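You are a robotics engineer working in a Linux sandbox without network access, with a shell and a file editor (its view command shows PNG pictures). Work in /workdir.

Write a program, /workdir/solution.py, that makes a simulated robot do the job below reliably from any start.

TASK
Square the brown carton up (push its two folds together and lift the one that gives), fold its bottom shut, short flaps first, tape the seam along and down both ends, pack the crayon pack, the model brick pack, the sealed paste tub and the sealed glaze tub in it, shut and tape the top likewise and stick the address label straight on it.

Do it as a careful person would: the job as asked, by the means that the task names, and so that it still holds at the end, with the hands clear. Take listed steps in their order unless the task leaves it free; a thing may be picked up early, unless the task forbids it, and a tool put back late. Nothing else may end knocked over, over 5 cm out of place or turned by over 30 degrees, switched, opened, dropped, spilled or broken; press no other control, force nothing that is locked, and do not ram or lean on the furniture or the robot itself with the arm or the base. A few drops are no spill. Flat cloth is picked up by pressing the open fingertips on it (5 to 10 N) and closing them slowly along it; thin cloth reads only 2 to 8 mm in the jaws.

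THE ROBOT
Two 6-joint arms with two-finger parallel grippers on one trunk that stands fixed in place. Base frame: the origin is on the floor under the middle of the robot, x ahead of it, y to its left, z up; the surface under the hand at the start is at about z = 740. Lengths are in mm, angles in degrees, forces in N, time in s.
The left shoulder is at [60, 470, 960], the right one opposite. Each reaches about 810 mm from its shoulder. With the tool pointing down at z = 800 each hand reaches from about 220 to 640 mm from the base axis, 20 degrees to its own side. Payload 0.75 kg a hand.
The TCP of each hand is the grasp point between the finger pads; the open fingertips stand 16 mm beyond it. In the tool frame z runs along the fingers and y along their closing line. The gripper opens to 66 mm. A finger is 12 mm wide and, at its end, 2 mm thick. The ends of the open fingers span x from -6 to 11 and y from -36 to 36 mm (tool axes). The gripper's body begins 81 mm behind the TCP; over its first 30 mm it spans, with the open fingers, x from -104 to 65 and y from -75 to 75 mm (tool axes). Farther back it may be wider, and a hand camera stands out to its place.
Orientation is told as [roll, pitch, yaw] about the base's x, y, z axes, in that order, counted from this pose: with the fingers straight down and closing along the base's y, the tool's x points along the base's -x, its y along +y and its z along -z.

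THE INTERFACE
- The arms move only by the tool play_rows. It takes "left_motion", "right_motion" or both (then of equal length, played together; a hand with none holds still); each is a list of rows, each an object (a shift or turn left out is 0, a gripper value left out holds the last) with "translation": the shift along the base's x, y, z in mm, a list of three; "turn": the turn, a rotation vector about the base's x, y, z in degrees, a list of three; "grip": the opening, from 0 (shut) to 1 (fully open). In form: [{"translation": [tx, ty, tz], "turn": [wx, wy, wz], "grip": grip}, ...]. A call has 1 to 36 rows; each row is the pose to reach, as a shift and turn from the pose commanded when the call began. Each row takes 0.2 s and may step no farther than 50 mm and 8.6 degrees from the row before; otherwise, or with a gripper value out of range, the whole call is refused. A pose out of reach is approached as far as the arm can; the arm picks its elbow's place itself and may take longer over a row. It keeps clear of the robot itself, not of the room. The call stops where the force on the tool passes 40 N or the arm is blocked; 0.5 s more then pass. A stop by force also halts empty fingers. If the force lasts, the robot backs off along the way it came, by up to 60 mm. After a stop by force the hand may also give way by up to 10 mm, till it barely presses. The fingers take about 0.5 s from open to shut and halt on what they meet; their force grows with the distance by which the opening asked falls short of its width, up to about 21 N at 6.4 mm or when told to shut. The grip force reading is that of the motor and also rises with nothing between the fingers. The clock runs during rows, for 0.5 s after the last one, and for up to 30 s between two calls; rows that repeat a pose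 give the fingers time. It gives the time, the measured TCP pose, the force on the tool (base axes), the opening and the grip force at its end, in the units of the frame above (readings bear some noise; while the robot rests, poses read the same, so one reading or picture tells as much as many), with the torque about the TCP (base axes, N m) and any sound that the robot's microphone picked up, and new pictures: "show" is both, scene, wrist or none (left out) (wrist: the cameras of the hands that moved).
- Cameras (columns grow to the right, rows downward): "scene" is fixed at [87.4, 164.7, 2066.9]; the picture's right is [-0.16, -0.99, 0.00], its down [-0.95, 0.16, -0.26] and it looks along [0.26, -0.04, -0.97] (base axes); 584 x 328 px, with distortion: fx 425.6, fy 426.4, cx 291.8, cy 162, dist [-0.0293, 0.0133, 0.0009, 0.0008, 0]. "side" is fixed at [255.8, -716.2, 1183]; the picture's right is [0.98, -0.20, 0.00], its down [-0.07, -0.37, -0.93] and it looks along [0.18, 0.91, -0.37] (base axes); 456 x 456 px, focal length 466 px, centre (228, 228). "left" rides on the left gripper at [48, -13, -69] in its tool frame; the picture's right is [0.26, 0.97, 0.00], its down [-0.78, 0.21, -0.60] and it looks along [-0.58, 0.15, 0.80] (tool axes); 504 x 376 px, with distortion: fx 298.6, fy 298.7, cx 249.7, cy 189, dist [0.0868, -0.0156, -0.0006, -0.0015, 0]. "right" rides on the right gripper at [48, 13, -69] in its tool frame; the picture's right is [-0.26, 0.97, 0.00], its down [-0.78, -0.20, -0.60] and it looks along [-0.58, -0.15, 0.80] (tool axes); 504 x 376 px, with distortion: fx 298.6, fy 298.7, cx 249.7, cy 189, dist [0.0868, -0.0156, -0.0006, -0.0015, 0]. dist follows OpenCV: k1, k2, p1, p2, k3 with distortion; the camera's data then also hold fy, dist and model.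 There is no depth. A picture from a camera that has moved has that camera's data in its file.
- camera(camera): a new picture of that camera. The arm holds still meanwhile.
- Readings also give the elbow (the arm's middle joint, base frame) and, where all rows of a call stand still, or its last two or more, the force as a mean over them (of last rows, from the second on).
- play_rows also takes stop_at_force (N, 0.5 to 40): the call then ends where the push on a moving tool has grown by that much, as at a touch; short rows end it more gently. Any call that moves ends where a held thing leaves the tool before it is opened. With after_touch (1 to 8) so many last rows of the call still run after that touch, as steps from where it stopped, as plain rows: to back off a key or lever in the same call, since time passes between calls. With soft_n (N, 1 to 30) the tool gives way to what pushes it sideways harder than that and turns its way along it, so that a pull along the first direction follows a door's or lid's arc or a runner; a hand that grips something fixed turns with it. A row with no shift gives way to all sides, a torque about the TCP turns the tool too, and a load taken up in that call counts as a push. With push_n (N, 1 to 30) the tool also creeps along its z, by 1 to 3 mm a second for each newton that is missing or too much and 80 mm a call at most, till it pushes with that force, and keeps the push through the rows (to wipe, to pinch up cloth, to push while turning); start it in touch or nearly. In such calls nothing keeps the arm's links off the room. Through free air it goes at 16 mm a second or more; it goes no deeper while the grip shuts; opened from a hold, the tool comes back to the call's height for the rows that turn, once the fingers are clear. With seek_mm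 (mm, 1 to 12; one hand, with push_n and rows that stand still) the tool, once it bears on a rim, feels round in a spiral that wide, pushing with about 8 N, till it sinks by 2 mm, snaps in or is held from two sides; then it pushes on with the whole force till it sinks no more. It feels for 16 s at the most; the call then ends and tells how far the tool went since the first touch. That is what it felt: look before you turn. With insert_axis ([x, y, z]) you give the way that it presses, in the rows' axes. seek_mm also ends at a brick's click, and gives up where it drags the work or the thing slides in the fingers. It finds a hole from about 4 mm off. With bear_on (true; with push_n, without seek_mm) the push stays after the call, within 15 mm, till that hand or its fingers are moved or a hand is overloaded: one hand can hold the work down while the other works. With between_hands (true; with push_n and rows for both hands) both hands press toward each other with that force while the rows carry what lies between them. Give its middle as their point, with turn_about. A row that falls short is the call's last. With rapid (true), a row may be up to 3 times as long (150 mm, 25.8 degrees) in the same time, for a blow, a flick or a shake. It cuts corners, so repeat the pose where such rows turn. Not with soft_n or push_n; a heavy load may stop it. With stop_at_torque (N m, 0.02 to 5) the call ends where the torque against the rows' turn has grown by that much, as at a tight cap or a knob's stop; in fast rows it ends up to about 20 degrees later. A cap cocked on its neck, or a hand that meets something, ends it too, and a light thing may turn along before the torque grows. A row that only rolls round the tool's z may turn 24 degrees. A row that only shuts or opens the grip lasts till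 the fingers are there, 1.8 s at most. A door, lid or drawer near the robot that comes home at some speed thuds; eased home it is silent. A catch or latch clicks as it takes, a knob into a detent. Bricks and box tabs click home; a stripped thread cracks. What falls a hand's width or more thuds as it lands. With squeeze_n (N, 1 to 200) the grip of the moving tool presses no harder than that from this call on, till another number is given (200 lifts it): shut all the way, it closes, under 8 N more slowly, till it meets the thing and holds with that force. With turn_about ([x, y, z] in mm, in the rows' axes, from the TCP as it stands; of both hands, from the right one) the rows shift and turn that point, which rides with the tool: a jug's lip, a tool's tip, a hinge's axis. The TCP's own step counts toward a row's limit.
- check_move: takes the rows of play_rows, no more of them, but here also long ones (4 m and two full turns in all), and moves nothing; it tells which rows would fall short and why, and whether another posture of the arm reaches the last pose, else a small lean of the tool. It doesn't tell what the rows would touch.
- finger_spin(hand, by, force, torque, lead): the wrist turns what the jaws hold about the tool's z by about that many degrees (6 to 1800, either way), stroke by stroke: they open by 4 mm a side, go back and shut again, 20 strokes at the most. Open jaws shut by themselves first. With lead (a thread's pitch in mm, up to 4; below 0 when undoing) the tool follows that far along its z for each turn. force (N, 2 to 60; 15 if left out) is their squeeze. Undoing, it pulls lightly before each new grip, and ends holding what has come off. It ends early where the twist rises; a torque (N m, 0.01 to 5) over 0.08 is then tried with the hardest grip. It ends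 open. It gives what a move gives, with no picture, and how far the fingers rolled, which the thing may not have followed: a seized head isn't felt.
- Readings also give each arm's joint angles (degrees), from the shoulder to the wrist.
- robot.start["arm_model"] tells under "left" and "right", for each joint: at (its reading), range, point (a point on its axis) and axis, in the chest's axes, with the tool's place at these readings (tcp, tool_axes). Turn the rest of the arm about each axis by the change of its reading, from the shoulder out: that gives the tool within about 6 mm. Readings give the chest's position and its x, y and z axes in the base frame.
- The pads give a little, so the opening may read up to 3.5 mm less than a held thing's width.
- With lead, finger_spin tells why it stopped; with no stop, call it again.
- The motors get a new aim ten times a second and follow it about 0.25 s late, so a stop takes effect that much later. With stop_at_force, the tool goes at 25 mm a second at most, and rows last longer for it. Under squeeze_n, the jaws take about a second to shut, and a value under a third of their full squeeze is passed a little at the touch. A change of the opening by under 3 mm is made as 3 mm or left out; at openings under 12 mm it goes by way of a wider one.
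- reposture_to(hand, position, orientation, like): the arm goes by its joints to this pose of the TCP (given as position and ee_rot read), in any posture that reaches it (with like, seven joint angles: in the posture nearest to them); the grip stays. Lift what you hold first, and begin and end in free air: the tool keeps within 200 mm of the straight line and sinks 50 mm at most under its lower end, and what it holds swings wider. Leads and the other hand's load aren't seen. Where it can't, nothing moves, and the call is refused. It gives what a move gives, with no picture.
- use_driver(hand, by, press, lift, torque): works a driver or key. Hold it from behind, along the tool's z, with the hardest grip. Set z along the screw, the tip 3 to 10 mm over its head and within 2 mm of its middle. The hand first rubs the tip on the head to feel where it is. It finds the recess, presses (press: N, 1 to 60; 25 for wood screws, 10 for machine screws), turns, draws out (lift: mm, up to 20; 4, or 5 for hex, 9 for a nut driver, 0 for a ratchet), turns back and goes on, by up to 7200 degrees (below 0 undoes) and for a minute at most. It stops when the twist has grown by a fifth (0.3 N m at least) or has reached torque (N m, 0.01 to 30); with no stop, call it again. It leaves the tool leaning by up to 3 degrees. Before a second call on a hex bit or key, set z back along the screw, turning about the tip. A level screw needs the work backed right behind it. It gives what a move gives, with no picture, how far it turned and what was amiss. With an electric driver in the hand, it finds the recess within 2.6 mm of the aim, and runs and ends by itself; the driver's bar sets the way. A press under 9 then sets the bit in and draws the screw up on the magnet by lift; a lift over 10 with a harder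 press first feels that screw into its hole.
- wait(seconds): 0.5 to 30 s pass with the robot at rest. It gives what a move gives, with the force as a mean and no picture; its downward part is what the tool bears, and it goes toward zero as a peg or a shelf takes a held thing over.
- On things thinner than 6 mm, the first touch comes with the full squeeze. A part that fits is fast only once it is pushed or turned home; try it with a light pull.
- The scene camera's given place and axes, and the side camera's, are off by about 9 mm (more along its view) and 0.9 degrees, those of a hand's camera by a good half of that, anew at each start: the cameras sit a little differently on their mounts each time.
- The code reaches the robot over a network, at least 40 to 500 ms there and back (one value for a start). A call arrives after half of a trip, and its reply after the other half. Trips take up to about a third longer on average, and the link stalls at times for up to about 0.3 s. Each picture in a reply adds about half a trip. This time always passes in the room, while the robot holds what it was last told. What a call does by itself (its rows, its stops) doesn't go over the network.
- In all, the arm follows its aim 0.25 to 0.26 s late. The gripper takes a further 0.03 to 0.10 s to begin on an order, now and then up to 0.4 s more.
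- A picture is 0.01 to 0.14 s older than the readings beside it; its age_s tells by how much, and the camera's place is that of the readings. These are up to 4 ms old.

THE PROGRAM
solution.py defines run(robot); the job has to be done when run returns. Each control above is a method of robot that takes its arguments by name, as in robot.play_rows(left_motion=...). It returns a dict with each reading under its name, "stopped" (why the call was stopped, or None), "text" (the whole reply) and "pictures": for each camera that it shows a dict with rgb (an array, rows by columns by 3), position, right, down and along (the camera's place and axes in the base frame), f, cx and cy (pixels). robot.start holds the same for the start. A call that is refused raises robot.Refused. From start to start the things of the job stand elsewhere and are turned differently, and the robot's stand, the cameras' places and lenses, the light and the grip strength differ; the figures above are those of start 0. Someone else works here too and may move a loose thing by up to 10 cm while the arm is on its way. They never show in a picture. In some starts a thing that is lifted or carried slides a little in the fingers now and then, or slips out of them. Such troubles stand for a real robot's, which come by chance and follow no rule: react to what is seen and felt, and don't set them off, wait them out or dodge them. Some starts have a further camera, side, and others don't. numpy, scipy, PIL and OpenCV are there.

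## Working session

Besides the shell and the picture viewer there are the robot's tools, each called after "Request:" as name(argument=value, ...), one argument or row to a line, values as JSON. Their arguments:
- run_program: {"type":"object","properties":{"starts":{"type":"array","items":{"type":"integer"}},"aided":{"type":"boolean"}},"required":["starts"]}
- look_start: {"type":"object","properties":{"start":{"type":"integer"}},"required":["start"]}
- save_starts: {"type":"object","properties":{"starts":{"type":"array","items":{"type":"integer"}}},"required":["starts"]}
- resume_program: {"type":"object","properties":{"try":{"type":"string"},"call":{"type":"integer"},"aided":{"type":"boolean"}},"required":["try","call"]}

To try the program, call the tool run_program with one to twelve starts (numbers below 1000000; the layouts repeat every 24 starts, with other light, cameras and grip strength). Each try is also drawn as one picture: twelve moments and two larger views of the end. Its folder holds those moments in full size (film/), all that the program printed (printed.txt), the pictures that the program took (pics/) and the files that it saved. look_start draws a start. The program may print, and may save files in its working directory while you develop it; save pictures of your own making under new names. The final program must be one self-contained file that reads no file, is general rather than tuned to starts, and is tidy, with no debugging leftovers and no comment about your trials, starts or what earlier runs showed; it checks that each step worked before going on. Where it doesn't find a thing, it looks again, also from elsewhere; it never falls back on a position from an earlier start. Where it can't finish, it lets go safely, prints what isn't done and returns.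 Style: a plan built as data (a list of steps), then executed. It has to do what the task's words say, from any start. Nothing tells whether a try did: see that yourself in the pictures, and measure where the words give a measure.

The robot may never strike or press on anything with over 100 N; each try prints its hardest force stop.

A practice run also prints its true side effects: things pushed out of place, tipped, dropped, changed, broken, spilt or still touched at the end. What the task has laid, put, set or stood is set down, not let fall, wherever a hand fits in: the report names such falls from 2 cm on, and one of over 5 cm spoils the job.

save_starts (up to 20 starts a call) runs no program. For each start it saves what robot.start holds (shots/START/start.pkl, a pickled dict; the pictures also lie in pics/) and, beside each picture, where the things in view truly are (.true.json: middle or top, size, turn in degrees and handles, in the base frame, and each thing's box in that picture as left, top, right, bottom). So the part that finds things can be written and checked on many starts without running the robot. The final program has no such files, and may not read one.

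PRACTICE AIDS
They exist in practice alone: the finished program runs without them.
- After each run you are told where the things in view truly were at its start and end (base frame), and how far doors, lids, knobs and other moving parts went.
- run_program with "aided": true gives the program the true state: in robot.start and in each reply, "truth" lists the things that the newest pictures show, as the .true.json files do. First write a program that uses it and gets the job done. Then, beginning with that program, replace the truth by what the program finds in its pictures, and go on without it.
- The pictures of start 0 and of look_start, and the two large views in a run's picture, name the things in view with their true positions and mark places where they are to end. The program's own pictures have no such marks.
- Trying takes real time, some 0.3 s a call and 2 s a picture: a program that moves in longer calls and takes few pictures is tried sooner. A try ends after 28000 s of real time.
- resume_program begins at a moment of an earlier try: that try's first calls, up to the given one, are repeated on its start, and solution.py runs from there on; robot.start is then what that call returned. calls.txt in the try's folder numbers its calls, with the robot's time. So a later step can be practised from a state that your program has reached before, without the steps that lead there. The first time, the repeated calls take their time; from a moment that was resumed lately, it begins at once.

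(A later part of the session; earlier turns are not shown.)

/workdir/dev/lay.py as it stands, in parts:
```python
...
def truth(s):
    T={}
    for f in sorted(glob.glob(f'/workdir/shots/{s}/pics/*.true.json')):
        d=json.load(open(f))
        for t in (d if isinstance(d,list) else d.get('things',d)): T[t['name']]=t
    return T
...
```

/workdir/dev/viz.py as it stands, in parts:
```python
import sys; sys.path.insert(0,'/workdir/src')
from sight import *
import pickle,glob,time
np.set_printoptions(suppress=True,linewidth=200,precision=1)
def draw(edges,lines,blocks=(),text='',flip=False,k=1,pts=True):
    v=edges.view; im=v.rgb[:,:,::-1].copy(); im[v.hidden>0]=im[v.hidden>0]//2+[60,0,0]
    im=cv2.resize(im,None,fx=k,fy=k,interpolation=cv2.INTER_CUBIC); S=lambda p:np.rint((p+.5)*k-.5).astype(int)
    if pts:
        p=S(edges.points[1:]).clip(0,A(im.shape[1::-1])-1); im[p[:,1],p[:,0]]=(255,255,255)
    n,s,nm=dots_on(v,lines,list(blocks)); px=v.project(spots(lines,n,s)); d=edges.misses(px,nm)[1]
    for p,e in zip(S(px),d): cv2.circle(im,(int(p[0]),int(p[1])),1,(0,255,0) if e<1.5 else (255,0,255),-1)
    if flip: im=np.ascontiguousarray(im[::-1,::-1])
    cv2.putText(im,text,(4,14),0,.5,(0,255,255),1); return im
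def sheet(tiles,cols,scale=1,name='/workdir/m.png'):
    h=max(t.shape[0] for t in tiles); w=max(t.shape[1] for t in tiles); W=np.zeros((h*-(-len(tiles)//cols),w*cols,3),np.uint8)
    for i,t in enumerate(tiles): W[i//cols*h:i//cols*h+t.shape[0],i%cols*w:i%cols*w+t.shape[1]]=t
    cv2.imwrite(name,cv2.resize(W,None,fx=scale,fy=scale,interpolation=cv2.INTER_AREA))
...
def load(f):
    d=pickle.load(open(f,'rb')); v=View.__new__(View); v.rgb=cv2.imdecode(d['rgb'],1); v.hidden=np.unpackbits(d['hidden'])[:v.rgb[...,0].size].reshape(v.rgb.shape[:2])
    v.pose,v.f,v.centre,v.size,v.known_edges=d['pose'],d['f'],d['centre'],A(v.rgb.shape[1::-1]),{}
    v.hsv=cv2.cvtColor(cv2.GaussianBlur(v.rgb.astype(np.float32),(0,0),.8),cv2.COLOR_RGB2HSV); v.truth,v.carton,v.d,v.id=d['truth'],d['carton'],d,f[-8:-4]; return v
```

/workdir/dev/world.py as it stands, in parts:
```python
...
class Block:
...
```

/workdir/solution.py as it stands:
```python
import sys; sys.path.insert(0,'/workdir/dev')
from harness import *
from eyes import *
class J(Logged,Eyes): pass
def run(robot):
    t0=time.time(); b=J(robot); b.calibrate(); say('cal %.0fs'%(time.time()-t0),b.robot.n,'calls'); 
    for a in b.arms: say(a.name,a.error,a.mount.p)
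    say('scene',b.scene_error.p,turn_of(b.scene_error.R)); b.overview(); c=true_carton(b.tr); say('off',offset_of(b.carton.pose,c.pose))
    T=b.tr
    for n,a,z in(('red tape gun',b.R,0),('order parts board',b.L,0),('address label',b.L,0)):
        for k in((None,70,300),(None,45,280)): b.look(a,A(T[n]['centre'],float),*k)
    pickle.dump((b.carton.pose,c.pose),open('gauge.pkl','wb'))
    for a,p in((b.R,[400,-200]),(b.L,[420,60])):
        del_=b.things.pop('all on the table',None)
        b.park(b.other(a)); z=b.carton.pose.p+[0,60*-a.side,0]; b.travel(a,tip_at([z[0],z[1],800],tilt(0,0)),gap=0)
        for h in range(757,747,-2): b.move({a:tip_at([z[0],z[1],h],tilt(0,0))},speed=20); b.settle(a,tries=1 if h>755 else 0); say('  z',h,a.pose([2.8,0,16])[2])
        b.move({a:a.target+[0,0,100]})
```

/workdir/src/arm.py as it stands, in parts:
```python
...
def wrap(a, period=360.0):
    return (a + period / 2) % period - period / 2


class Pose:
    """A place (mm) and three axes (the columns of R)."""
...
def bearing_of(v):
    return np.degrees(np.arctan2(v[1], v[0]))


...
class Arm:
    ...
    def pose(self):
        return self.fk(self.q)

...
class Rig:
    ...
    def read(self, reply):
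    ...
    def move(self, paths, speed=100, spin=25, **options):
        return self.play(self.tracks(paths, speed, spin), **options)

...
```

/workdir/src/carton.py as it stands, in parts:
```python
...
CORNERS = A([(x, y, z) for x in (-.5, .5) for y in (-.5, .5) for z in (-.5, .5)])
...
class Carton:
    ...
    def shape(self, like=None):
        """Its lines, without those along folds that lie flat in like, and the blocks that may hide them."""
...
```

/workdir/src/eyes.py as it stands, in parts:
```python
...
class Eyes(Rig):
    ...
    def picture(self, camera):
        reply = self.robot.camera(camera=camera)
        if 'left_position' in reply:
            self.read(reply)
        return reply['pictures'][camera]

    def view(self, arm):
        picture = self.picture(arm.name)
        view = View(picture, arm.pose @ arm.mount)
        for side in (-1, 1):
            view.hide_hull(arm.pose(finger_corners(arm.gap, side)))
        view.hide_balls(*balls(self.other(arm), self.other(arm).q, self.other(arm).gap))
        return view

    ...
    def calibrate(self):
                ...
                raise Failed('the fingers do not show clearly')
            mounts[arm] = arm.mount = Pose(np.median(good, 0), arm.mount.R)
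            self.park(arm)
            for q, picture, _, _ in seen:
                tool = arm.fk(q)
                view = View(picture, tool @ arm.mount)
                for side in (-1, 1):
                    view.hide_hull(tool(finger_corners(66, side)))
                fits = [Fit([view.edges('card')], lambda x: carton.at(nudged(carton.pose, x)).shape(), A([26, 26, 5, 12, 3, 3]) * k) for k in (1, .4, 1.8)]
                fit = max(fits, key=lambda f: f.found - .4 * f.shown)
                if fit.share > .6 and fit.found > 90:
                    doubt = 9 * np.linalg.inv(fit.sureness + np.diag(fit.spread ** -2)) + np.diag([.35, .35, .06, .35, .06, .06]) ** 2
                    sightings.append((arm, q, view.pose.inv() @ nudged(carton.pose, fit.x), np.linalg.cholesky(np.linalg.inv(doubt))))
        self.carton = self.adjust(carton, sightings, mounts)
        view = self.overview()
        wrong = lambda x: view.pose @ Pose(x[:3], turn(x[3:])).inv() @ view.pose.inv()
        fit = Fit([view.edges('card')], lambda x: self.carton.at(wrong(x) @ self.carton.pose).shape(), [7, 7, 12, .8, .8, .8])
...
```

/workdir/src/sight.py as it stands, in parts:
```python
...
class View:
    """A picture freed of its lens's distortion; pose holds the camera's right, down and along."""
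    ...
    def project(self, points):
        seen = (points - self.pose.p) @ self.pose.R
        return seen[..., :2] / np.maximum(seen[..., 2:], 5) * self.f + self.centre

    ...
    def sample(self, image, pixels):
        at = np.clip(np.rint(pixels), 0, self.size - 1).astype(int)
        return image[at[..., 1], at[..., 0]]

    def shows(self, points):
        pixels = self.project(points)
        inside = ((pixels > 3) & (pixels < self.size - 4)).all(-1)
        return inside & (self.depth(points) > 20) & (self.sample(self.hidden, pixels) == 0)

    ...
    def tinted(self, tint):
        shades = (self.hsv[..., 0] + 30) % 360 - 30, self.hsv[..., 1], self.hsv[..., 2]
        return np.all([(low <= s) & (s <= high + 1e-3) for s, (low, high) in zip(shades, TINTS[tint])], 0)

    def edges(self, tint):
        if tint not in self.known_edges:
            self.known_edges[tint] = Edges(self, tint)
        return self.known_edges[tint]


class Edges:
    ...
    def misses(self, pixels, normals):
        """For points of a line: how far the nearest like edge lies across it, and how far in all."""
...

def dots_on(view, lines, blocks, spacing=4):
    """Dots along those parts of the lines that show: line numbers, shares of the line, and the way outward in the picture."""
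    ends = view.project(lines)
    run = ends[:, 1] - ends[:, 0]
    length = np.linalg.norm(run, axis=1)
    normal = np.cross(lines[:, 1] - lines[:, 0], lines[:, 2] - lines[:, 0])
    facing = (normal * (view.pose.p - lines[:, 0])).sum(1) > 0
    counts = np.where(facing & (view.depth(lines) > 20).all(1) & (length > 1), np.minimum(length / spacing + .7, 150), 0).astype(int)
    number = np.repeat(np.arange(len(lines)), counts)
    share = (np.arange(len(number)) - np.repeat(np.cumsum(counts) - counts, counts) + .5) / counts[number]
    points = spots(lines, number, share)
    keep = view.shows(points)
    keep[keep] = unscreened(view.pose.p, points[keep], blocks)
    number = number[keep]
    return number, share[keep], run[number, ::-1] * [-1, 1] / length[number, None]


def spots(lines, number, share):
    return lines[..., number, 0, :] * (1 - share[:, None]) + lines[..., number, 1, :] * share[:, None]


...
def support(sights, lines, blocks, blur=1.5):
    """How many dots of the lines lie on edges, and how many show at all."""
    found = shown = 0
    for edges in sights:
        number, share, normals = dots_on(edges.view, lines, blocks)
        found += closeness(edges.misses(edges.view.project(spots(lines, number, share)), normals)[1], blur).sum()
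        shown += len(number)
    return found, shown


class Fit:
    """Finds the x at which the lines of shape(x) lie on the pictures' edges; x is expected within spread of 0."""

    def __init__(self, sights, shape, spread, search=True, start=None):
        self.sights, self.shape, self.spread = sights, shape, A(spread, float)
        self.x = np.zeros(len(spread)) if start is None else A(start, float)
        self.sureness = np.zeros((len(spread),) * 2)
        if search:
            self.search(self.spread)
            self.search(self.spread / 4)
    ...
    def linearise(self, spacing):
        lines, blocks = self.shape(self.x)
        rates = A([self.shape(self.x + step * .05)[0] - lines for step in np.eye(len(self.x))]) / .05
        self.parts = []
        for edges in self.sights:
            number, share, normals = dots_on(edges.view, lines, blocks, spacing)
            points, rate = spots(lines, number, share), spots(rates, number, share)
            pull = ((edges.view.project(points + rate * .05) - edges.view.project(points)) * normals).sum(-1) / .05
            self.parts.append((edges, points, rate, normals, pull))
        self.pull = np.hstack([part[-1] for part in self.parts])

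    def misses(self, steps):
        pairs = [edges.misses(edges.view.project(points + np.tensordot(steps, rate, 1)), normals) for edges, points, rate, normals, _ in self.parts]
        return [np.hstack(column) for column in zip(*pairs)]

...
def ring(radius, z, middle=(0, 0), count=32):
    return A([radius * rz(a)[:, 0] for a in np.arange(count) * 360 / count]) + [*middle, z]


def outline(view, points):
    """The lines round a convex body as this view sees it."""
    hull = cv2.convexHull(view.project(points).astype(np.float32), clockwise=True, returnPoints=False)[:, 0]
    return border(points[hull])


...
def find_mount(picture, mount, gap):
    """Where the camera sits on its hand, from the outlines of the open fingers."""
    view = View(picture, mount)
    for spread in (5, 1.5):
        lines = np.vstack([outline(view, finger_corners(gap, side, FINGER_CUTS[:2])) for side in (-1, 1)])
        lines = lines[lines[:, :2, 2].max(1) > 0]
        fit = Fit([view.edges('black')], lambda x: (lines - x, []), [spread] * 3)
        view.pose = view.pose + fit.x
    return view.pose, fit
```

```bash
cd /workdir; for r in 024 028; do echo "== $r"; cut -c1-110 runs/${r}_start22/log.txt | head -44; done; for r in 029 036; do echo "== $r"; tail -n +2 runs/${r}_start22/solution.py | cut -c1-260; done; cut -c1-130 runs/029_start22/log.txt | head -20
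```

```text
== 024
drag t=8 p [451.9 -84.  746.3] x [ -9. 100.   0.] z [100.   9.  -0.] open 2.0 lt=0 lb=0? rt=-0 rb=-0 bt=0 bb=0
    l [316.7 -50.2 755.8] err [ 0.3 -3.8  6.4] dq [ 0.1 -0.5 -0.2 -0.2 -0.2  0.1] F [-2.7, 4.8, 6.5] gap 0.0
    r [ 382.6 -260.2  774.1] err [  5.7 -12.7  -1.8] dq [-2.1  0.1  0.2 -0.3 -0.2 -0.6] F [-6.5, -11.8, 8.7] g
cracked t=24 p [456.3 -72.1 778.5] x [ -9. 100.   0.] z [100.   9.   0.] open 27.7 lt=0? lb=0 rt=-0 rb=3 bt=0 
    l [319.  -46.6 755.2] err [ 6.2 -0.8  8.5] dq [-1.9 -2.3 -0.6  7.3 -3.1 -7.3] F [1.5, -2.4, 6.3] gap 0.0
to90_0 t=28 p [453.8   6.8 811.7] x [ -3. 100.  -0.] z [100.   3.  -1.] open 63.3 lt=0? lb=0 rt=-0 rb=6 bt=0 b
back76 t=30 p [453.9  -5.  804.2] x [ -3. 100.  -0.] z [100.   3.  -1.] open 52.3 lt=0? lb=0 rt=-0 rb=1 bt=0 b
back62 t=32 p [453.3 -30.2 768. ] x [ -2. 100.   0.] z [100.   2.  -0.] open 18.7 lt=0? lb=0 rt=-0 rb=1 bt=0 b
back48 t=33 p [453.3 -30.3 768.1] x [ -2. 100.   0.] z [100.   2.  -0.] open 18.7 lt=0? lb=0 rt=-0 rb=1 bt=0 b
back34 t=35 p [453.3 -30.3 768.1] x [ -2. 100.   0.] z [100.   2.  -0.] open 18.7 lt=0? lb=0 rt=-0 rb=1 bt=0 b
back20 t=36 p [453.3 -30.3 768.1] x [ -2. 100.   0.] z [100.   2.  -0.] open 18.7 lt=0? lb=0 rt=-0 rb=1 bt=0 b
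to90_20 t=61 p [453.3 -30.2 768. ] x [ -2. 100.   0.] z [100.   2.  -0.] open 18.7 lt=0? lb=0 rt=-0 rb=1 bt=0 
back76 t=62 p [453.3 -30.1 768. ] x [ -2. 100.   0.] z [100.   2.  -0.] open 18.7 lt=0? lb=0 rt=-0 rb=1 bt=0 b
back62 t=64 p [453.3 -30.1 768. ] x [ -2. 100.   0.] z [100.   2.  -0.] open 18.7 lt=0? lb=0 rt=-0 rb=1 bt=0 b
back48 t=66 p [453.4 -30.1 768.1] x [ -2. 100.   0.] z [100.   2.  -0.] open 18.7 lt=0? lb=0 rt=-0 rb=1 bt=0 b
back34 t=67 p [453.4 -30.1 768.1] x [ -2. 100.   0.] z [100.   2.  -0.] open 18.7 lt=0? lb=0 rt=-0 rb=1 bt=0 b
back20 t=69 p [453.4 -30.1 768.1] x [ -2. 100.   0.] z [100.   2.  -0.] open 18.7 lt=0? lb=0 rt=-0 rb=1 bt=0 b
to135_0 t=75 p [453.3 -30.  768.1] x [ -2. 100.   0.] z [100.   2.  -0.] open 18.7 lt=0 lb=0 rt=-0? rb=1 bt=0 
back121 t=77 p [453.3 -30.1 768. ] x [ -2. 100.   0.] z [100.   2.  -0.] open 18.7 lt=0? lb=0 rt=-0 rb=1 bt=0 
back107 t=78 p [453.3 -30.1 768. ] x [ -2. 100.   0.] z [100.   2.  -0.] open 18.7 lt=0? lb=0 rt=-0 rb=1 bt=0 
back93 t=80 p [453.3 -30.1 768. ] x [ -2. 100.   0.] z [100.   2.  -0.] open 18.7 lt=0? lb=0 rt=-0 rb=1 bt=0 b
back79 t=81 p [453.3 -30.1 768. ] x [ -2. 100.   0.] z [100.   2.  -0.] open 18.7 lt=0? lb=0 rt=-0 rb=1 bt=0 b
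back65 t=83 p [453.3 -30.1 768. ] x [ -2. 100.   0.] z [100.   2.  -0.] open 18.7 lt=0? lb=0 rt=-0 rb=1 bt=0 b
back51 t=85 p [453.4 -30.  768.1] x [ -2. 100.   0.] z [100.   2.   0.] open 18.7 lt=0? lb=0 rt=-0 rb=1 bt=0 b
back37 t=86 p [453.4 -30.  768.1] x [ -2. 100.   0.] z [100.   2.   0.] open 18.7 lt=0? lb=0 rt=-0 rb=1 bt=0 b
back23 t=88 p [453.4 -30.  768.1] x [ -2. 100.   0.] z [100.   2.   0.] open 18.7 lt=0? lb=0 rt=-0 rb=1 bt=0 b
to135_20 t=114 p [453.4 -29.9 768. ] x [ -2. 100.   0.] z [100.   2.  -0.] open 18.7 lt=0 lb=0 rt=-0? rb=1 bt=
back121 t=115 p [453.5 -29.9 768. ] x [ -2. 100.   0.] z [100.   2.  -0.] open 18.7 lt=0? lb=0 rt=-0 rb=1 bt=0
back107 t=117 p [453.5 -29.9 768. ] x [ -2. 100.   0.] z [100.   2.  -0.] open 18.7 lt=0? lb=0 rt=-0 rb=1 bt=0
back93 t=119 p [453.5 -29.9 768. ] x [ -2. 100.   0.] z [100.   2.  -0.] open 18.7 lt=0? lb=0 rt=-0 rb=1 bt=0 
back79 t=120 p [453.5 -29.9 768. ] x [ -2. 100.   0.] z [100.   2.  -0.] open 18.7 lt=0? lb=0 rt=-0 rb=1 bt=0 
back65 t=122 p [453.5 -29.9 768. ] x [ -2. 100.   0.] z [100.   2.  -0.] open 18.7 lt=0? lb=0 rt=-0 rb=1 bt=0 
back51 t=124 p [453.4 -29.8 768. ] x [ -2. 100.   0.] z [100.   2.   0.] open 18.6 lt=0? lb=0 rt=-0 rb=1 bt=0 
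back37 t=125 p [453.4 -29.8 768. ] x [ -2. 100.   0.] z [100.   2.   0.] open 18.6 lt=0? lb=0 rt=-0 rb=1 bt=0 
back23 t=127 p [453.4 -29.8 768. ] x [ -2. 100.   0.] z [100.   2.   0.] open 18.6 lt=0? lb=0 rt=-0 rb=1 bt=0 
[451.7  41.2 819.1] [[-0. -0.  1.]
 [ 1. -0.  0.]
 [ 0.  1.  0.]]
== 028
free t=80 p [427.3 -43.1 885.3] x [ -0. 100.  -0.] z [  -2.   -0. -100.] open 76.8 lt=0 lb=2 rt=0? rb=1 bt=1 b
at120 t=84 p [437.7 -97.4 884.3] x [ -0. 100.  -1.] z [  -1.   -1. -100.] open 114.2 lt=0 lb=4 rt=0? rb=1 bt=1
    rest t=88 p [429.4 -45.6 884.1] x [ -1. 100.  -1.] z [  -1.   -1. -100.] open 76.8 lt=0 lb=2 rt=0? rb=1 bt
at120 t=91 p [437.8 -96.8 884.2] x [ -0. 100.  -1.] z [  -1.   -1. -100.] open 113.9 lt=0 lb=3 rt=0? rb=1 bt=1
    rest t=95 p [429.6 -45.6 883.9] x [ -1. 100.  -1.] z [  -1.   -1. -100.] open 76.8 lt=0 lb=2 rt=0? rb=1 bt
at120 t=99 p [438.1 -96.7 884. ] x [ -0. 100.  -1.] z [  -1.   -1. -100.] open 113.8 lt=0 lb=4 rt=0? rb=1 bt=1
  held t=127 p [439.4 -98.7 882. ] x [ -0. 100.  -2.] z [  -1.   -2. -100.] open 114.1 lt=0 lb=4 rt=0? rb=1 bt
    rest t=131 p [429.5 -46.1 881.5] x [ -1. 100.  -1.] z [  -1.   -1. -100.] open 76.7 lt=0 lb=2 rt=0? rb=1 b
at120 t=135 p [437.4 -96.5 881.8] x [ -0. 100.  -1.] z [  -1.   -1. -100.] open 113.2 lt=0 lb=4 rt=0? rb=1 bt=
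  held t=163 p [438.9 -98.5 881.1] x [ -0. 100.  -2.] z [  -1.   -2. -100.] open 113.7 lt=0 lb=4 rt=0? rb=1 bt
    rest t=167 p [429.4 -46.3 880.5] x [ -1. 100.  -2.] z [  -2.   -2. -100.] open 76.6 lt=0 lb=2 rt=0? rb=1 b
at150 t=172 p [ 458.6 -125.5  880.6] x [  1. 100.  -2.] z [  -0.   -2. -100.] open 135.0 lt=0 lb=6 rt=0? rb=1 
    rest t=177 p [428.2 -56.6 880.2] x [ -1. 100.  -2.] z [  -1.   -2. -100.] open 84.7 lt=0 lb=2 rt=0? rb=1 b
at150 t=182 p [ 458.6 -126.1  881. ] x [  1. 100.  -2.] z [  -1.   -2. -100.] open 135.0 lt=0 lb=5 rt=0? rb=1 
  held t=210 p [ 459.9 -126.9  880.5] x [  2. 100.  -2.] z [  -1.   -2. -100.] open 135.0 lt=0 lb=5 rt=0? rb=1
    rest t=215 p [428.  -64.5 880.6] x [ -0. 100.  -2.] z [  -2.   -2. -100.] open 90.9 lt=0 lb=2 rt=0? rb=1 b
later t=244 p [426.6 -63.4 880.9] x [ -1. 100.  -2.] z [  -2.   -2. -100.] open 90.8 lt=0 lb=1 rt=0? rb=1 bt=1
== 029
from dbg import *
def run(robot):
    b=resumed(robot,stand(424,-58)); L,R=b.arms; c=b.ct('hang','scene')
    b.move({R:R.target+[0,0,867-c.pose.p[2]],L:L.target+[0,30,60]},speed=50); b.grip({R:30}); b.move({R:R.target@Pose([0,0,-70])},speed=50); c=b.ct('free','scene','side')
    az=azim(c.pose.R[:,0])
    def P(w,a,out=6): return tipat(sq(c).flap(w,'bottom',a)([0,out,60]),tilt(az+(180 if w=='left' else 0),22,180))
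    for arm,w in((L,'left'),(R,'right')): b.travel(arm,[P(w,0,30),P(w,0),P(w,90)],gap=60)
    for a in(0,10,20,30,50,70,90,70,50,30,10):
        b.move({L:P('left',a),R:P('right',a)},speed=50); b.ct('%d'%a,'scene'); b.rep()
        if a in(50,90): b.cam('side','%d'%a)
        if a==90: b.read(robot.wait(seconds=10))
        assert abs(b.box.opening-90)<20
    b.ct('end','side')
== 036
from dbg import *
def run(robot):
    b=resumed(robot,stand(420,-65,90,0)); L,R=b.arms; c=sq(b.ct('start','scene','side')); e='bottom'
    G=pinch(c,'back',e,0,15,30,180); goal=stand(430,-105,90,17); G2=pinch(goal,'back',e,0,15,30,180)
    b.travel(R,[G@Pose([0,0,-45]),G,G2],gap=30); b.move({R:G},speed=50); b.settle(R); b.grip({R:0},hold=4)
    b.move({R:[G+[0,0,3],G2+[0,0,3],G2]},speed=50); b.settle(R); b.grip({R:30}); b.move({R:G2@Pose([0,0,-60])})
    c=sq(b.ct('turned','scene','side'))
    S=lambda h,g,out=1:{a:straddle(c,w,e,h,g,24,r,out) for a,w,r in((L,'left',-90),(R,'right',90))}
    for a in(R,L): b.travel(a,[S(-60,60)[a],S(38,60)[a]],gap=60)
    b.move(S(-20,60,4)); b.settle(L,R); b.move(S(36,60),speed=30); b.ct('down','scene')
    for g in(50,40,30,24,20):
        b.move(S(37,g),speed=30,grips={L:g,R:g},hold=2); b.ct('g%d'%g,'scene'); b.rep()
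    robot.wait(seconds=3); b.move(S(37,60,3),speed=30,grips={L:60,R:60}); b.move(S(-70,60,3)); c=sq(b.ct('free','side','scene'))
    az=azim(c.pose.R[:,0])
    F=lambda ang,out=4.5,r=55:{a:tipat(c.flap(w,e,ang)([0,out,r]),tilt(z,33,0)) for a,w,z in((R,'back',az),(L,'front',az+180))}
    N=lambda ang,f=8:{a:-c.flap(w,e,ang).R[:,1]*f for a,w in((R,'back'),(L,'front'))}
    for a in(R,L): b.travel(a,[F(0,25)[a],F(45)[a],F(92)[a]],gap=0)
    b.move(F(0,12)); b.settle(L,R)
    for ang in(15,30,45,60,75,88):
        b.move(F(ang,4.5*np.cos(np.radians(ang))+1),speed=40,forces=N(ang)); b.ct('a%d'%ang,'scene'); b.rep()
    b.cam('side','both'); robot.wait(seconds=5)
    b.move({a:a.target+[0,0,80] for a in b.arms},forces={L:0*X,R:0*X}); b.ct('free','scene','side')
hang t=246 p [426.1 -64.  881.4] x [ -1. 100.  -2.] z [  -2.   -2. -100.] open 90.8 lt=0 lb=1 rt=0? rb=1 bt=1 bb=-2 ft=0? fb=-0 rm
free t=252 p [425.5 -64.2 866.3] x [ -1. 100.   0.] z [   0.    0. -100.] open 90.3 lt=0 lb=1 rt=0? rb=1 bt=1 bb=-1 ft=0? fb=-0 rm
  travel l 1 [ 40.  27.  69.  15.  75. 126.] [ 48.  44.  50.  13.  75. 134.] clear 26 ('left', 'bottom')
  travel r 2 [ 25.  10.  93.  25.  67. 112.] [ 35.  22.  87.  24.  59. 120.] clear 25 ('right', 'bottom')
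0 t=260 p [425.5 -64.  866.4] x [ -1. 100.   0.] z [  -0.    0. -100.] open 90.3 lt=0 lb=1 rt=-0 rb=1 bt=1? bb=-1 ft=0? fb=-0 rms 
    l [424.9  63.5 988.1] err [0.  1.4 1.3] dq [-0.2 -0.3  0.3  0.3 -0.  -0.5] F [-10.8, 9.3, -3.5] gap 60.0
    r [ 425.6 -191.2  985.4] err [-0.5 -0.7 -1.5] dq [-0.1  0.   0.2  0.  -0.  -0.2] F [-6.5, -4.0, -1.2] gap 60.5
10 t=261 p [425.6 -63.5 866.4] x [ -0. 100.   0.] z [  -0.    0. -100.] open 90.2 lt=0 lb=6 rt=-0 rb=6 bt=1? bb=-1 ft=0? fb=-0 rms
    l [428.6  56.8 987.3] err [3.7 5.3 0.3] dq [-0.5 -0.3  0.4 -0.4 -0.1 -0.2] F [-10.3, 11.7, -2.6] gap 60.0
    r [ 429.4 -185.3  986.7] err [ 3.2 -5.3 -0.3] dq [-0.7 -0.2  0.2 -0.3 -0.2 -0.5] F [-8.5, -6.7, -1.5] gap 60.5
20 t=262 p [425.6 -63.5 866.5] x [ -0. 100.   0.] z [  -0.    0. -100.] open 90.2 lt=0 lb=12 rt=-0 rb=12 bt=1? bb=-1 ft=0? fb=-0 r
    l [433.1  50.4 986.4] err [8.1 9.3 1.1] dq [-1.1 -0.3  0.3 -0.3  0.1 -0.6] F [-11.3, 13.4, -2.7] gap 60.0
    r [ 431.3 -178.7  985.5] err [ 5.2 -9.2  0.2] dq [-1.1 -0.2  0.1 -0.5  0.2 -0.8] F [-7.4, -8.2, -0.4] gap 60.5
30 t=263 p [425.6 -63.5 866.4] x [ -0. 100.   0.] z [  -0.    0. -100.] open 90.2 lt=0 lb=20 rt=-0 rb=20 bt=1? bb=-1 ft=0? fb=-0 r
    l [434.5  41.7 983.7] err [ 9.4 10.5  1.9] dq [-1.3 -0.2 -0.  -0.3  0.5 -0.6] F [-11.3, 14.4, -2.5] gap 60.0
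    r [ 434.  -170.4  982. ] err [  8.  -10.8   0.2] dq [-1.4 -0.  -0.2 -0.6  0.3 -0.9] F [-7.2, -8.8, 0.8] gap 60.5
50 t=264 p [425.3 -63.5 866.4] x [ -0. 100.   0.] z [   0.    0. -100.] open 90.2 lt=0 lb=40 rt=-0 rb=41 bt=1? bb=-1 ft=0? fb=-0 r
    l [435.1  23.  973. ] err [10.   9.1  3. ] dq [-1.3 -0.  -0.6 -0.1  0.7 -0.5] F [-11.1, 14.0, -2.1] gap 60.0
    r [ 433.4 -151.8  970.7] err [ 7.5 -9.4  0.7] dq [-1.2 -0.1 -0.1 -0.6  0.2 -0.3] F [-6.1, -8.9, 1.2] gap 60.3
70 t=266 p [425.3 -63.5 866.4] x [ -0. 100.  -0.] z [   0.   -0. -100.] open 90.2 lt=0 lb=59 rt=-0 rb=60 bt=0 bb=-1 ft=0? fb=-0 rm
```

View /workdir/runs/070_start0/pics/000_scene.png

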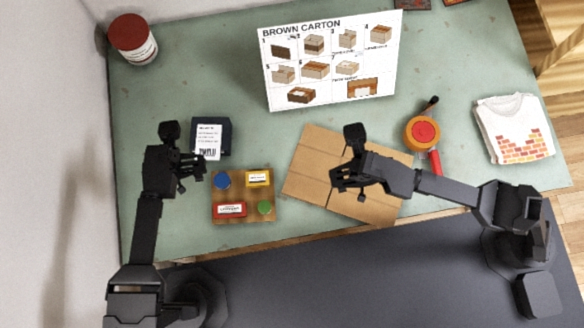

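```bash
cd /workdir
cat > tmp/t2.py <<'E'
import sys; sys.path.insert(0,'/workdir/dev')
from viz import *
fs=sorted(glob.glob('/workdir/runs/070_start0/v*[rl].pkl')); T=[]
for f in fs:
    v=load(f); print(v.id,v.pose.p,v.pose.R[:,2]); T.append(v.rgb[::-1,::-1,::-1])
sheet(T,3,1)
for n,t in v.truth.items():
    if 'label' in n or 'pack' in n or 'tub' in n: print(t)
print(load(fs[0]).truth['red tape gun'])
E
python3 tmp/t2.py | cut -c1-330
```

```text
022r [ 319.  -356.3 1051.8] [ 0.5  0.2 -0.9]
023r [ 232.9 -393.7  966.9] [ 0.8  0.3 -0.6]
024l [ 273.1  341.1 1026.2] [ 0.4 -0.3 -0.9]
025l [192.9 389.5 942.9] [ 0.7 -0.4 -0.6]
026l [ 432.7  386.4 1098.5] [ 0.5 -0.1 -0.9]
027l [ 340.6  406.6 1014.1] [ 0.8 -0.2 -0.6]
{'name': 'crayon pack', 'centre': [321.0, 333.0, 758.0], 'size': [100.0, 46.0, 20.0], 'yaw': -97.0, 'tilt': 0, 'foot_top_z': [748.0, 768.0]}
{'name': 'model brick pack', 'centre': [400.0, 233.0, 765.0], 'size': [72.0, 46.0, 34.0], 'yaw': -97.0, 'tilt': 0, 'foot_top_z': [748.0, 782.0]}
{'name': 'sealed paste tub', 'centre': [412.0, 342.0, 768.0], 'size': [52.0, 52.0, 40.0], 'yaw': -97.0, 'tilt': 0, 'foot_top_z': [748.0, 788.0]}
{'name': 'sealed glaze tub', 'centre': [308.0, 225.0, 767.0], 'size': [42.0, 42.0, 38.0], 'yaw': -97.0, 'tilt': 0, 'foot_top_z': [748.0, 786.0]}
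{'name': 'address label', 'centre': [533.0, 363.0, 815.0], 'size': [76.0, 114.0, 0.0], 'yaw': -101.0, 'tilt': 0, 'foot_top_z': [814.0, 816.0]}
{'name': 'label feeder', 'centre': [558.0, 357.0, 777.0], 'size': [120.0, 118.0, 75.0], 'yaw': -101.0, 'tilt': 0, 'foot_top_z': [740.0, 815.0]}
{'name': 'red tape gun', 'centre': [414.0, -314.0, 769.0], 'size': [307.0, 125.0, 58.0], 'yaw': -4.0, 'tilt': 0, 'foot_top_z': [740.0, 798.0], 'handles': [[320.0, -326.0, 769.0]]}
```

View /workdir/m.png

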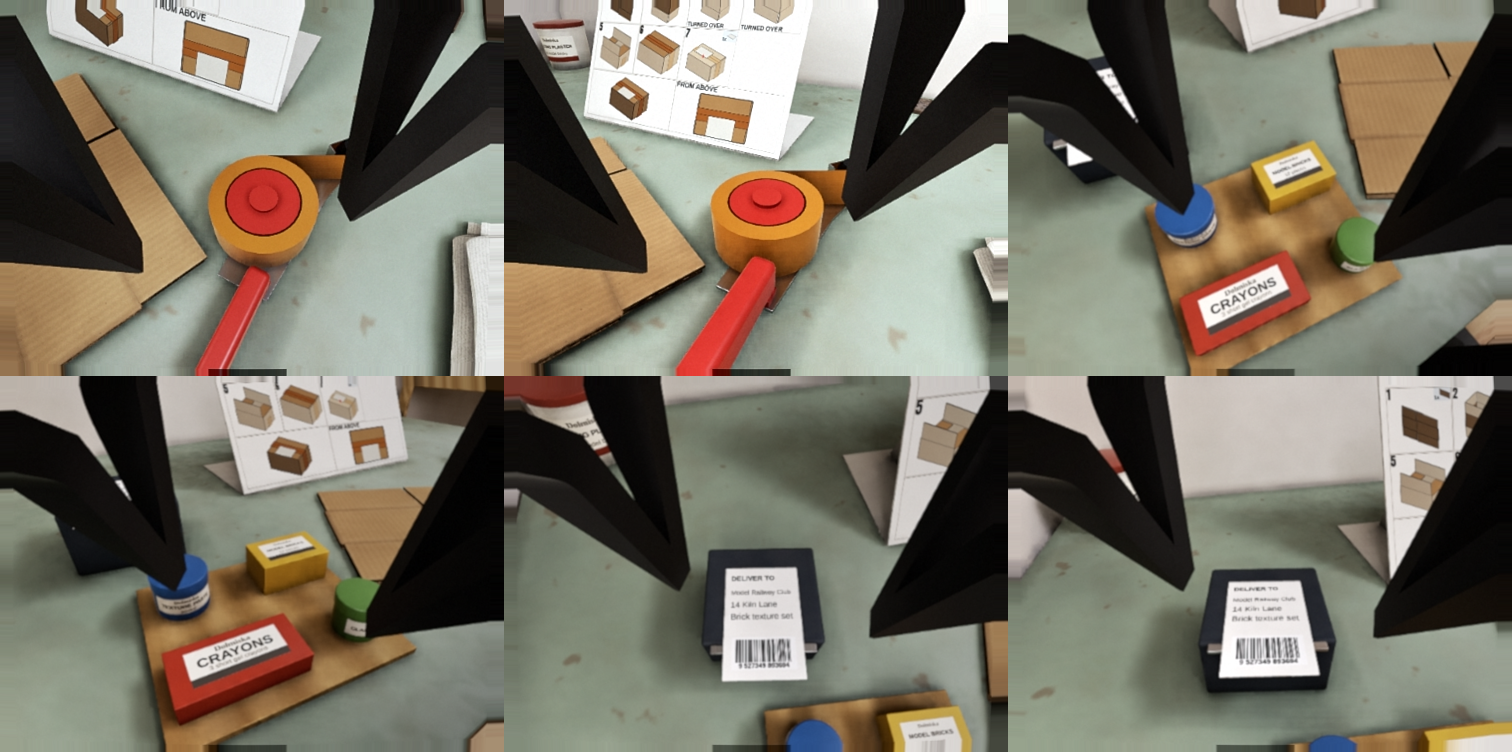

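```bash
cd /workdir; python3 - <<'E'
import re
s=open('src/sight.py').read()
s=s.replace('''def dots_on(view, lines, blocks, spacing=4):
    """Dots along those parts of the lines that show: line numbers, shares of the line, and the way outward in the picture."""''','''def dots_on(view, lines, blocks, spacing=4, chosen=True):
    """Dots along those parts of the lines that show: line numbers, shares of the line, and the way outward in the picture."""''')
s=s.replace("    counts = np.where(facing & (view.depth","    counts = np.where(chosen & facing & (view.depth")
s=s.replace('''    for edges in sights:
        number, share, normals = dots_on(edges.view, lines, blocks)
''','''    for edges, chosen in sights:
        number, share, normals = dots_on(edges.view, lines, blocks, chosen=chosen)
''')
s=s.replace('''        for edges in self.sights:
            number, share, normals = dots_on(edges.view, lines, blocks, spacing)''','''        for edges, chosen in self.sights:
            number, share, normals = dots_on(edges.view, lines, blocks, spacing, chosen)''')
s=s.replace('''    """Finds the x at which the lines of shape(x) lie on the pictures' edges; x is expected within spread of 0."""''','''    """Finds the x, expected within spread of 0, at which the lines of shape(x) lie on the pictures' edges.

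    Each sight pairs a picture's edges with a choice of the lines that belong on them."""''')
s=s.replace("Fit([view.edges('black')], lambda","Fit([(view.edges('black'), True)], lambda")
s=s.replace("np.minimum(length / spacing + .7, 150)","np.minimum(length / spacing + np.arange(len(lines)) * .618 % 1, 150)")
open('src/sight.py','w').write(s)
s=open('src/eyes.py').read()
s=s.replace("Fit([view.edges('card')],","Fit([(view.edges('card'), True)],")
open('src/eyes.py','w').write(s)
s=open('src/world.py').read().replace("from sight import *","from things import *"); open('src/world.py','w').write(s)
E
cat > src/things.py <<'E'
from sight import *

# ---------------------------------------------------------------- the rigid things, as convex parts of one tint each

CELL = 3.0
GRID = np.stack(np.meshgrid(np.arange(120, 860, CELL), np.arange(-680, 620, CELL), [0], indexing='ij'), -1)[:, :, 0]


def cuboid(size, middle=(0, 0, 0)):
    return CORNERS * size + middle


def drum(radius, low, high, middle=(0, 0)):
    return np.vstack([ring(radius, z, middle) for z in (low, high)])


class Body:
    def __init__(self, level, period, *parts, prints=()):
        """level: its origin's usual height; period: the turn after which it looks the same; prints: flat patches on top."""
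        self.level, self.period, self.parts, self.prints = level, period, parts, prints
        points = np.vstack([points for _, points in parts])
        self.middle, self.size = (points.max(0) + points.min(0)) / 2, np.ptp(points, axis=0)

    def block(self, pose):
        return Block(pose @ Pose(self.middle), self.size)

    def spot(self, view, near=None, within=1e4, rest=None):
        """The pose at which its colours match the picture best, and how well, up to 1."""
        rest = rest or Pose([0, 0, self.level])
        patches = [(tint, rest(points)) for tint, points in self.parts + self.prints]
        half = int(max(np.linalg.norm(points[:, :2], axis=1).max() for _, points in patches) / CELL) + 6
        seen = {}
        for tint, points in patches:
            grid = GRID + [0, 0, points[:, 2].max()]
            seen[tint] = np.float32(np.where(view.shows(grid), view.sample(view.tinted(tint), view.project(grid)), .3))
        allowed = True if near is None else np.linalg.norm(GRID[..., :2] - near[:2], axis=2) < within
        found = []
        for yaw in np.arange(0, self.period, 8):
            plan = np.zeros((2 * half + 1,) * 2, np.uint8)
            for tint, points in patches:
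                corners = np.int32(np.rint((points @ rz(yaw).T)[:, 1::-1] / CELL * 16 + half * 16))
                cv2.fillConvexPoly(plan, cv2.convexHull(corners), list(seen).index(tint) + 1, shift=4)
            score = 0
            for k, level in enumerate(seen.values()):
                own = np.float32(plan == k + 1)
                beside = cv2.dilate(own, np.ones((11, 11))) - cv2.dilate(own, np.ones((3, 3)))
                score += cv2.filter2D(level, -1, own / own.sum() - beside / beside.sum(), borderType=cv2.BORDER_CONSTANT) / len(seen)
            score = score * allowed
            found.append((score.max(), score.argmax(), yaw))
        score, cell, yaw = max(found)
        return Pose(GRID.reshape(-1, 3)[cell], rz(yaw)) @ rest, score

    def fit(self, views, pose, spread, move=nudged, screens=()):
        """The pose at which its outlines lie on the pictures' edges, and the fit."""
        x = None
        for search in (True, False):
            now = pose if x is None else move(pose, x)
            pieces = [(view.edges(tint), now.inv()(outline(view, now(points)))) for view in views for tint, points in self.parts]
            lines = np.vstack([piece for _, piece in pieces])
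            owner = np.repeat(range(len(pieces)), [len(piece) for _, piece in pieces])
            sights = [(edges, owner == k) for k, (edges, _) in enumerate(pieces)]
            fit = Fit(sights, lambda x: (move(pose, x)(lines), list(screens)), spread, search, x)
            x = fit.x
        return move(pose, x), fit


def pack(tint, size, label):
    return Body(TABLE + 8 + size[2] / 2, 180, (tint, cuboid(size)), prints=(('white', cuboid([*label, 0], [0, 0, size[2] / 2])),))


def tub(tint, radius, height):
    return Body(TABLE + 8 + height / 2, 1, (tint, drum(radius, height / 2 - 9, height / 2)))


THINGS = {'crayon pack': pack('red', [100, 46, 20], [76, 28]),
          'model brick pack': pack('yellow', [72, 46, 34], [54, 28]),
          'paste tub': tub('blue', 26, 40),
          'glaze tub': tub('green', 21, 38),
          'tape gun': Body(TABLE + 29, 360, ('orange', drum(53.5, -24, 24, (-105.5, 60.5))), ('red', ring(37, 24, (-105.5, 60.5))),
                           ('red', cuboid([130, 21, 34], [-229, 33.5, 0]))),
          'label': Body(TABLE + 75, 360, ('black', cuboid([118, 120, 75], [26, 0, -37.5])), ('white', cuboid([114, 76, 0])))}
E
cat > tmp/t3.py <<'E'
import sys; sys.path.insert(0,'/workdir/dev')
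from viz import *
from things import *
import json
NAMES={'crayon pack':'crayon pack','model brick pack':'model brick pack','paste tub':'sealed paste tub','glaze tub':'sealed glaze tub','tape gun':'red tape gun','label':'address label'}
def true_pose(n,t):
    P=Pose(t['centre'],rz(t['yaw']+(90 if n=='label' else 0)))
    return P@Pose([141.5,-50.5,0]) if n=='tape gun' else P
if __name__=='__main__':
  for s in range(24):
    st=pickle.load(open(f'/workdir/shots/{s}/start.pkl','rb')); p=st['pictures']['scene']
    v=View(p,Pose(p['position'],np.column_stack([p[k] for k in('right','down','along')])))
    T={}
    for f in glob.glob(f'/workdir/shots/{s}/pics/*.true.json'):
        d=json.load(open(f)); d=d if isinstance(d,list) else d.get('things',d)
        T.update({t['name']:t for t in d})
    out=[];t0=time.time()
    for n,B in THINGS.items():
        P,sc=B.spot(v); t=T.get(NAMES[n])
        if t: Q=true_pose(n,t); out.append('%.2f %3.0f %3.0f'%(sc,np.linalg.norm((P.p-Q.p)[:2]),wrap(bearing_of(P.R[:,0])-bearing_of(Q.R[:,0]),B.period)))
        else: out.append('%.2f   ?   ?'%sc)
    print('%2d'%s,' | '.join(out),'%.1fs'%(time.time()-t0))
E
python3 tmp/t3.py
```

```text
 0 0.65  13  -3 | 0.65  11   5 | 0.61  15   0 | 0.60  16   0 | 0.61   ?   ? | 0.75  11  -5 1.4s
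 1 0.65  34  -2 | 0.39 366 -82 | 0.47  46   0 | 0.75  31   0 | 0.59   ?   ? | 0.77  26   0 1.4s
 2 0.35 732  62 | 0.58  14  -2 | 0.80  13   0 | 0.76  13   0 | 0.81   ?   ? | 0.63  16  -1 1.5s
 3 0.60  11   0 | 0.58   9   0 | 0.16 922   0 | 0.57  11   0 | 0.63   ?   ? | 0.49 657 172 1.5s
 4 0.63   7   3 | 0.57   8   3 | 0.71   6   0 | 0.67   7   0 | 0.82   ?   ? | 0.77   5  -1 1.5s
 5 0.36 252  71 | 0.42  22   7 | 0.54  23   0 | 0.37  22   0 | 0.30   ?   ? | 0.78  24   0 1.6s
 6 0.67   5   5 | 0.49   8  -3 | 0.77   8   0 | 0.17 986   0 | 0.81   ?   ? | 0.80   4  -2 1.6s
 7 0.62  19   1 | 0.56  20   1 | 0.22 1046   0 | 0.60  26   0 | 0.70   ?   ? | 0.73  25  -2 1.6s
 8 0.70   7   1 | 0.65   5   1 | 0.71   4   0 | 0.72   4   0 | 0.48   ?   ? | 0.74   5  -5 1.7s
 9 0.55  20   2 | 0.39 549 -22 | 0.54  17   0 | 0.28  23   0 | 0.61   ?   ? | 0.80  20  -1 1.7s
10 0.67   6  -4 | 0.42 340 -84 | 0.37  25   0 | 0.71   9   0 | 0.70   ?   ? | 0.60   6   2 1.7s
11 0.62   8  -1 | 0.63   9  -1 | 0.73   8   0 | 0.68  11   0 | 0.73   ?   ? | 0.74  11   3 1.7s
12 0.61  14   0 | 0.58  12   0 | 0.39  25   0 | 0.63  16   0 | 0.57   ?   ? | 0.81  18  -1 1.7s
13 0.67  25  -3 | 0.60  26  -3 | 0.34  33   0 | 0.69  24   0 | 0.80   ?   ? | 0.62  26  -2 1.6s
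14 0.58  17   1 | 0.58  14   1 | 0.69  22   0 | 0.78  19   0 | 0.83   ?   ? | 0.72  17   3 1.7s
15 0.64  17  -1 | 0.62  12  -1 | 0.70   9   0 | 0.68  14   0 | 0.74   ?   ? | 0.77  11  -5 1.7s
16 0.43   6   3 | 0.38 190  19 | 0.16 232   0 | 0.69   8   0 | 0.39   ?   ? | 0.62   5   2 1.7s
17 0.50  11  -1 | 0.38 265  -9 | 0.66   9   0 | 0.23 1105   0 | 0.15   ?   ? | 0.45 204   8 1.7s
18 0.58   6  -3 | 0.37 547  85 | 0.60  10   0 | 0.58   8   0 | 0.62   ?   ? | 0.73   9   4 1.7s
19 0.40 440  -8 | 0.39 325   0 | 0.38  19   0 | 0.55  21   0 | 0.62   ?   ? | 0.69  18  -0 1.8s
20 0.63  18   0 | 0.39 221 -24 | 0.29  14   0 | 0.66  13   0 | 0.60   ?   ? | 0.74  20   0 1.7s
21 0.65   5   3 | 0.56   7  -5 | 0.67  11   0 | 0.74  11   0 | 0.71   ?   ? | 0.77   9  -6 1.7s
22 0.70  13  -2 | 0.65  11  -2 | 0.77  18   0 | 0.71  15   0 | 0.75   ?   ? | 0.77  15   0 1.8s
23 0.60  23  -2 | 0.39 730  62 | 0.63  29   0 | 0.54  29   0 | 0.55   ?   ? | 0.77  25   0 1.8s
```

```bash
cd /workdir; python3 - <<'E'
s=open('src/things.py').read()
s=s.replace('''            score = 0
''','''            score = 1
''').replace('''                score += cv2.filter2D(level, -1, own / own.sum() - beside / beside.sum(), borderType=cv2.BORDER_CONSTANT) / len(seen)
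''','''                match = cv2.filter2D(level, -1, own / own.sum() - beside / beside.sum(), borderType=cv2.BORDER_CONSTANT)
                score *= np.maximum(match, 0) ** (1 / len(seen))
''')
open('src/things.py','w').write(s)
s=open('dev/viz.py').read()
s=s.replace("from sight import *","from things import *")
s=s.replace("def draw(edges,lines,blocks=(),text='',flip=False,k=1,pts=True):","def draw(edges,lines,blocks=(),text='',flip=False,k=1,pts=True,im=None):")
s+='''
NAMES={'crayon pack':'crayon pack','model brick pack':'model brick pack','paste tub':'sealed paste tub','glaze tub':'sealed glaze tub','tape gun':'red tape gun','label':'address label'}
def true_pose(n,t):
    P=Pose(t['centre'],rz(t['yaw']+(90 if n=='label' else 0)))
    return P@Pose([141.5,-50.5,0]) if n=='tape gun' else P
def draw_body(v,B,P,flip=True,text='',k=1):
    im=v.rgb[:,:,::-1].copy(); im[v.hidden>0]=im[v.hidden>0]//2+[60,0,0]; im=cv2.resize(im,None,fx=k,fy=k,interpolation=cv2.INTER_CUBIC)
    for tint,pts in B.parts:
        L=outline(v,P(pts)); n,s,nm=dots_on(v,L,[]); px=v.project(spots(L,n,s)); d=v.edges(tint).misses(px,nm)[1]
        for p,e in zip(np.rint((px+.5)*k-.5),d): cv2.circle(im,(int(p[0]),int(p[1])),1,(0,255,0) if e<1.5 else (255,0,255),-1)
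    if flip: im=np.ascontiguousarray(im[::-1,::-1])
    cv2.putText(im,text,(4,14),0,.5,(0,255,255),1); return im
'''
open('dev/viz.py','w').write(s)
E
cat > tmp/t4.py <<'E'
import sys; sys.path.insert(0,'/workdir/dev')
from viz import *
T=[]
for s in(22,0):
    D=f'/workdir/runs/070_start{s}/'; mine,true=pickle.load(open(D+'gauge.pkl','rb')); G=mine@true.inv()
    V=[load(f) for f in sorted(glob.glob(D+'v*.pkl'))]; S=[v for v in V if v.id[-1]=='s'][-1]; H=[v for v in V if v.id[-1]!='s']
    tr={}; [tr.update(v.truth) for v in V]
    for n,B in THINGS.items():
        vs=H[0:2] if n=='tape gun' else H[4:6] if n=='label' else H[2:4]; Q=G@true_pose(n,tr[NAMES[n]])
        e=lambda P:A([*(P.p-Q.p),wrap(bearing_of(P.R[:,0])-bearing_of(Q.R[:,0]),B.period)])
        P,sc=B.spot(S); o='%-16s scene %.2f %s'%(n,sc,e(P))
        for v in vs:
            t0=time.time(); P,sc=B.spot(v,Q.p,130); P,f=B.fit([v],P,[5,5,4]); o+=' | %.2f %.2f %s %.1fs'%(sc,f.share,e(P),time.time()-t0)
        P,f=B.fit(vs,P,[5,5,4,4]); print(o,e(P))
        if s==0: T.append(draw_body(vs[0],B,P))
sheet(T,3,1)
E
python3 tmp/t4.py
```

```text
crayon pack      scene 0.69 [ 0.2 -3.   0.8 -1.1] | 0.64 0.86 [ 1.6 -0.8  0.8 -0.1] 0.4s | 0.66 0.83 [ 1.9 -1.1  0.8  0. ] 0.4s [ 2.3 -1.2 -0.7 -0.1]
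model brick pack scene 0.63 [-1.3 -1.6  0.7 -1.1] | 0.65 0.49 [0.1 0.4 0.7 0.2] 0.4s | 0.58 0.59 [ 1.  -0.3  0.7  1.8] 0.4s [0.1 0.6 0.9 0.5]
paste tub        scene 0.74 [-3.1 -3.6  0.8 -0.1] | 0.85 0.95 [ 0.1 -0.8  0.8 -0.3] 0.1s | 0.86 0.87 [-1.4 -0.1  0.8 -0.3] 0.1s [ 0.9 -0.8 -0.7 -0.2]
glaze tub        scene 0.69 [-1.  -3.1  0.7 -0.1] | 0.51 0.67 [ 0.2 -0.   0.7 -0.2] 0.1s | 0.74 0.68 [-0.5  0.8  0.7  0.4] 0.1s [ 0.3 -0.3  0.  -0.2]
tape gun         scene 0.71 [ -8.2 -13.4  -0.1  -7.1] | 0.78 0.76 [ 1.3  0.6 -0.1 -0.1] 0.8s | 0.68 0.79 [ 1.   0.8 -0.1  0.2] 0.8s [ 2.2  1.  -1.4  0.1]
label            scene 0.80 [-4.  -2.4  0.8  0.9] | 0.82 0.74 [ 0.9 -1.2  0.8  0.1] 0.8s | 0.73 0.68 [-0.3 -1.7  0.8 -0.4] 0.8s [ 1.2 -1.9 -1.4 -0.1]
crayon pack      scene 0.64 [-1.3 -1.8  0.7 -3. ] | 0.70 0.87 [ 1.1 -0.2  0.7  0.2] 0.4s | 0.67 0.76 [1.6 0.2 0.7 0.5] 0.4s [ 1.6 -0.  -1.5  0.4]
model brick pack scene 0.58 [-2.3 -0.8  0.7 -3. ] | 0.66 0.48 [-0.2  1.6  0.7  0.7] 0.4s | 0.51 0.30 [-0.4  3.   0.7  1.4] 0.4s [ 0.9  0.7 -1.   0.6]
paste tub        scene 0.63 [-5.3 -1.8  0.8 -0. ] | 0.50 0.93 [1.5 0.4 0.8 0.1] 0.1s | 0.44 0.92 [-1.7  1.7  0.8 -0.5] 0.1s [ 3.2  0.4 -3.5  0.4]
glaze tub        scene 0.63 [-3.3 -4.8  0.6 -0. ] | 0.50 0.74 [ 0.5 -0.1  0.6  0.4] 0.1s | 0.56 0.68 [-0.6  2.9  0.6 -0.3] 0.1s [ 1.2 -0.1 -1.6  0.2]
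tape gun         scene 0.70 [-7.  -5.5  0.1 -4. ] | 0.74 0.75 [1.2 1.  0.1 0.6] 0.7s | 0.65 0.71 [0.4 1.1 0.1 1.2] 0.7s [ 3.1  2.4 -2.8  1. ]
label            scene 0.81 [-3.3 -1.8  0.9 -5. ] | 0.82 0.68 [ 0.5 -0.8  0.9 -0.5] 0.7s | 0.78 0.58 [-0.2 -0.6  0.9 -0.5] 0.7s [ 1.2 -0.7 -1.8 -0.4]
```

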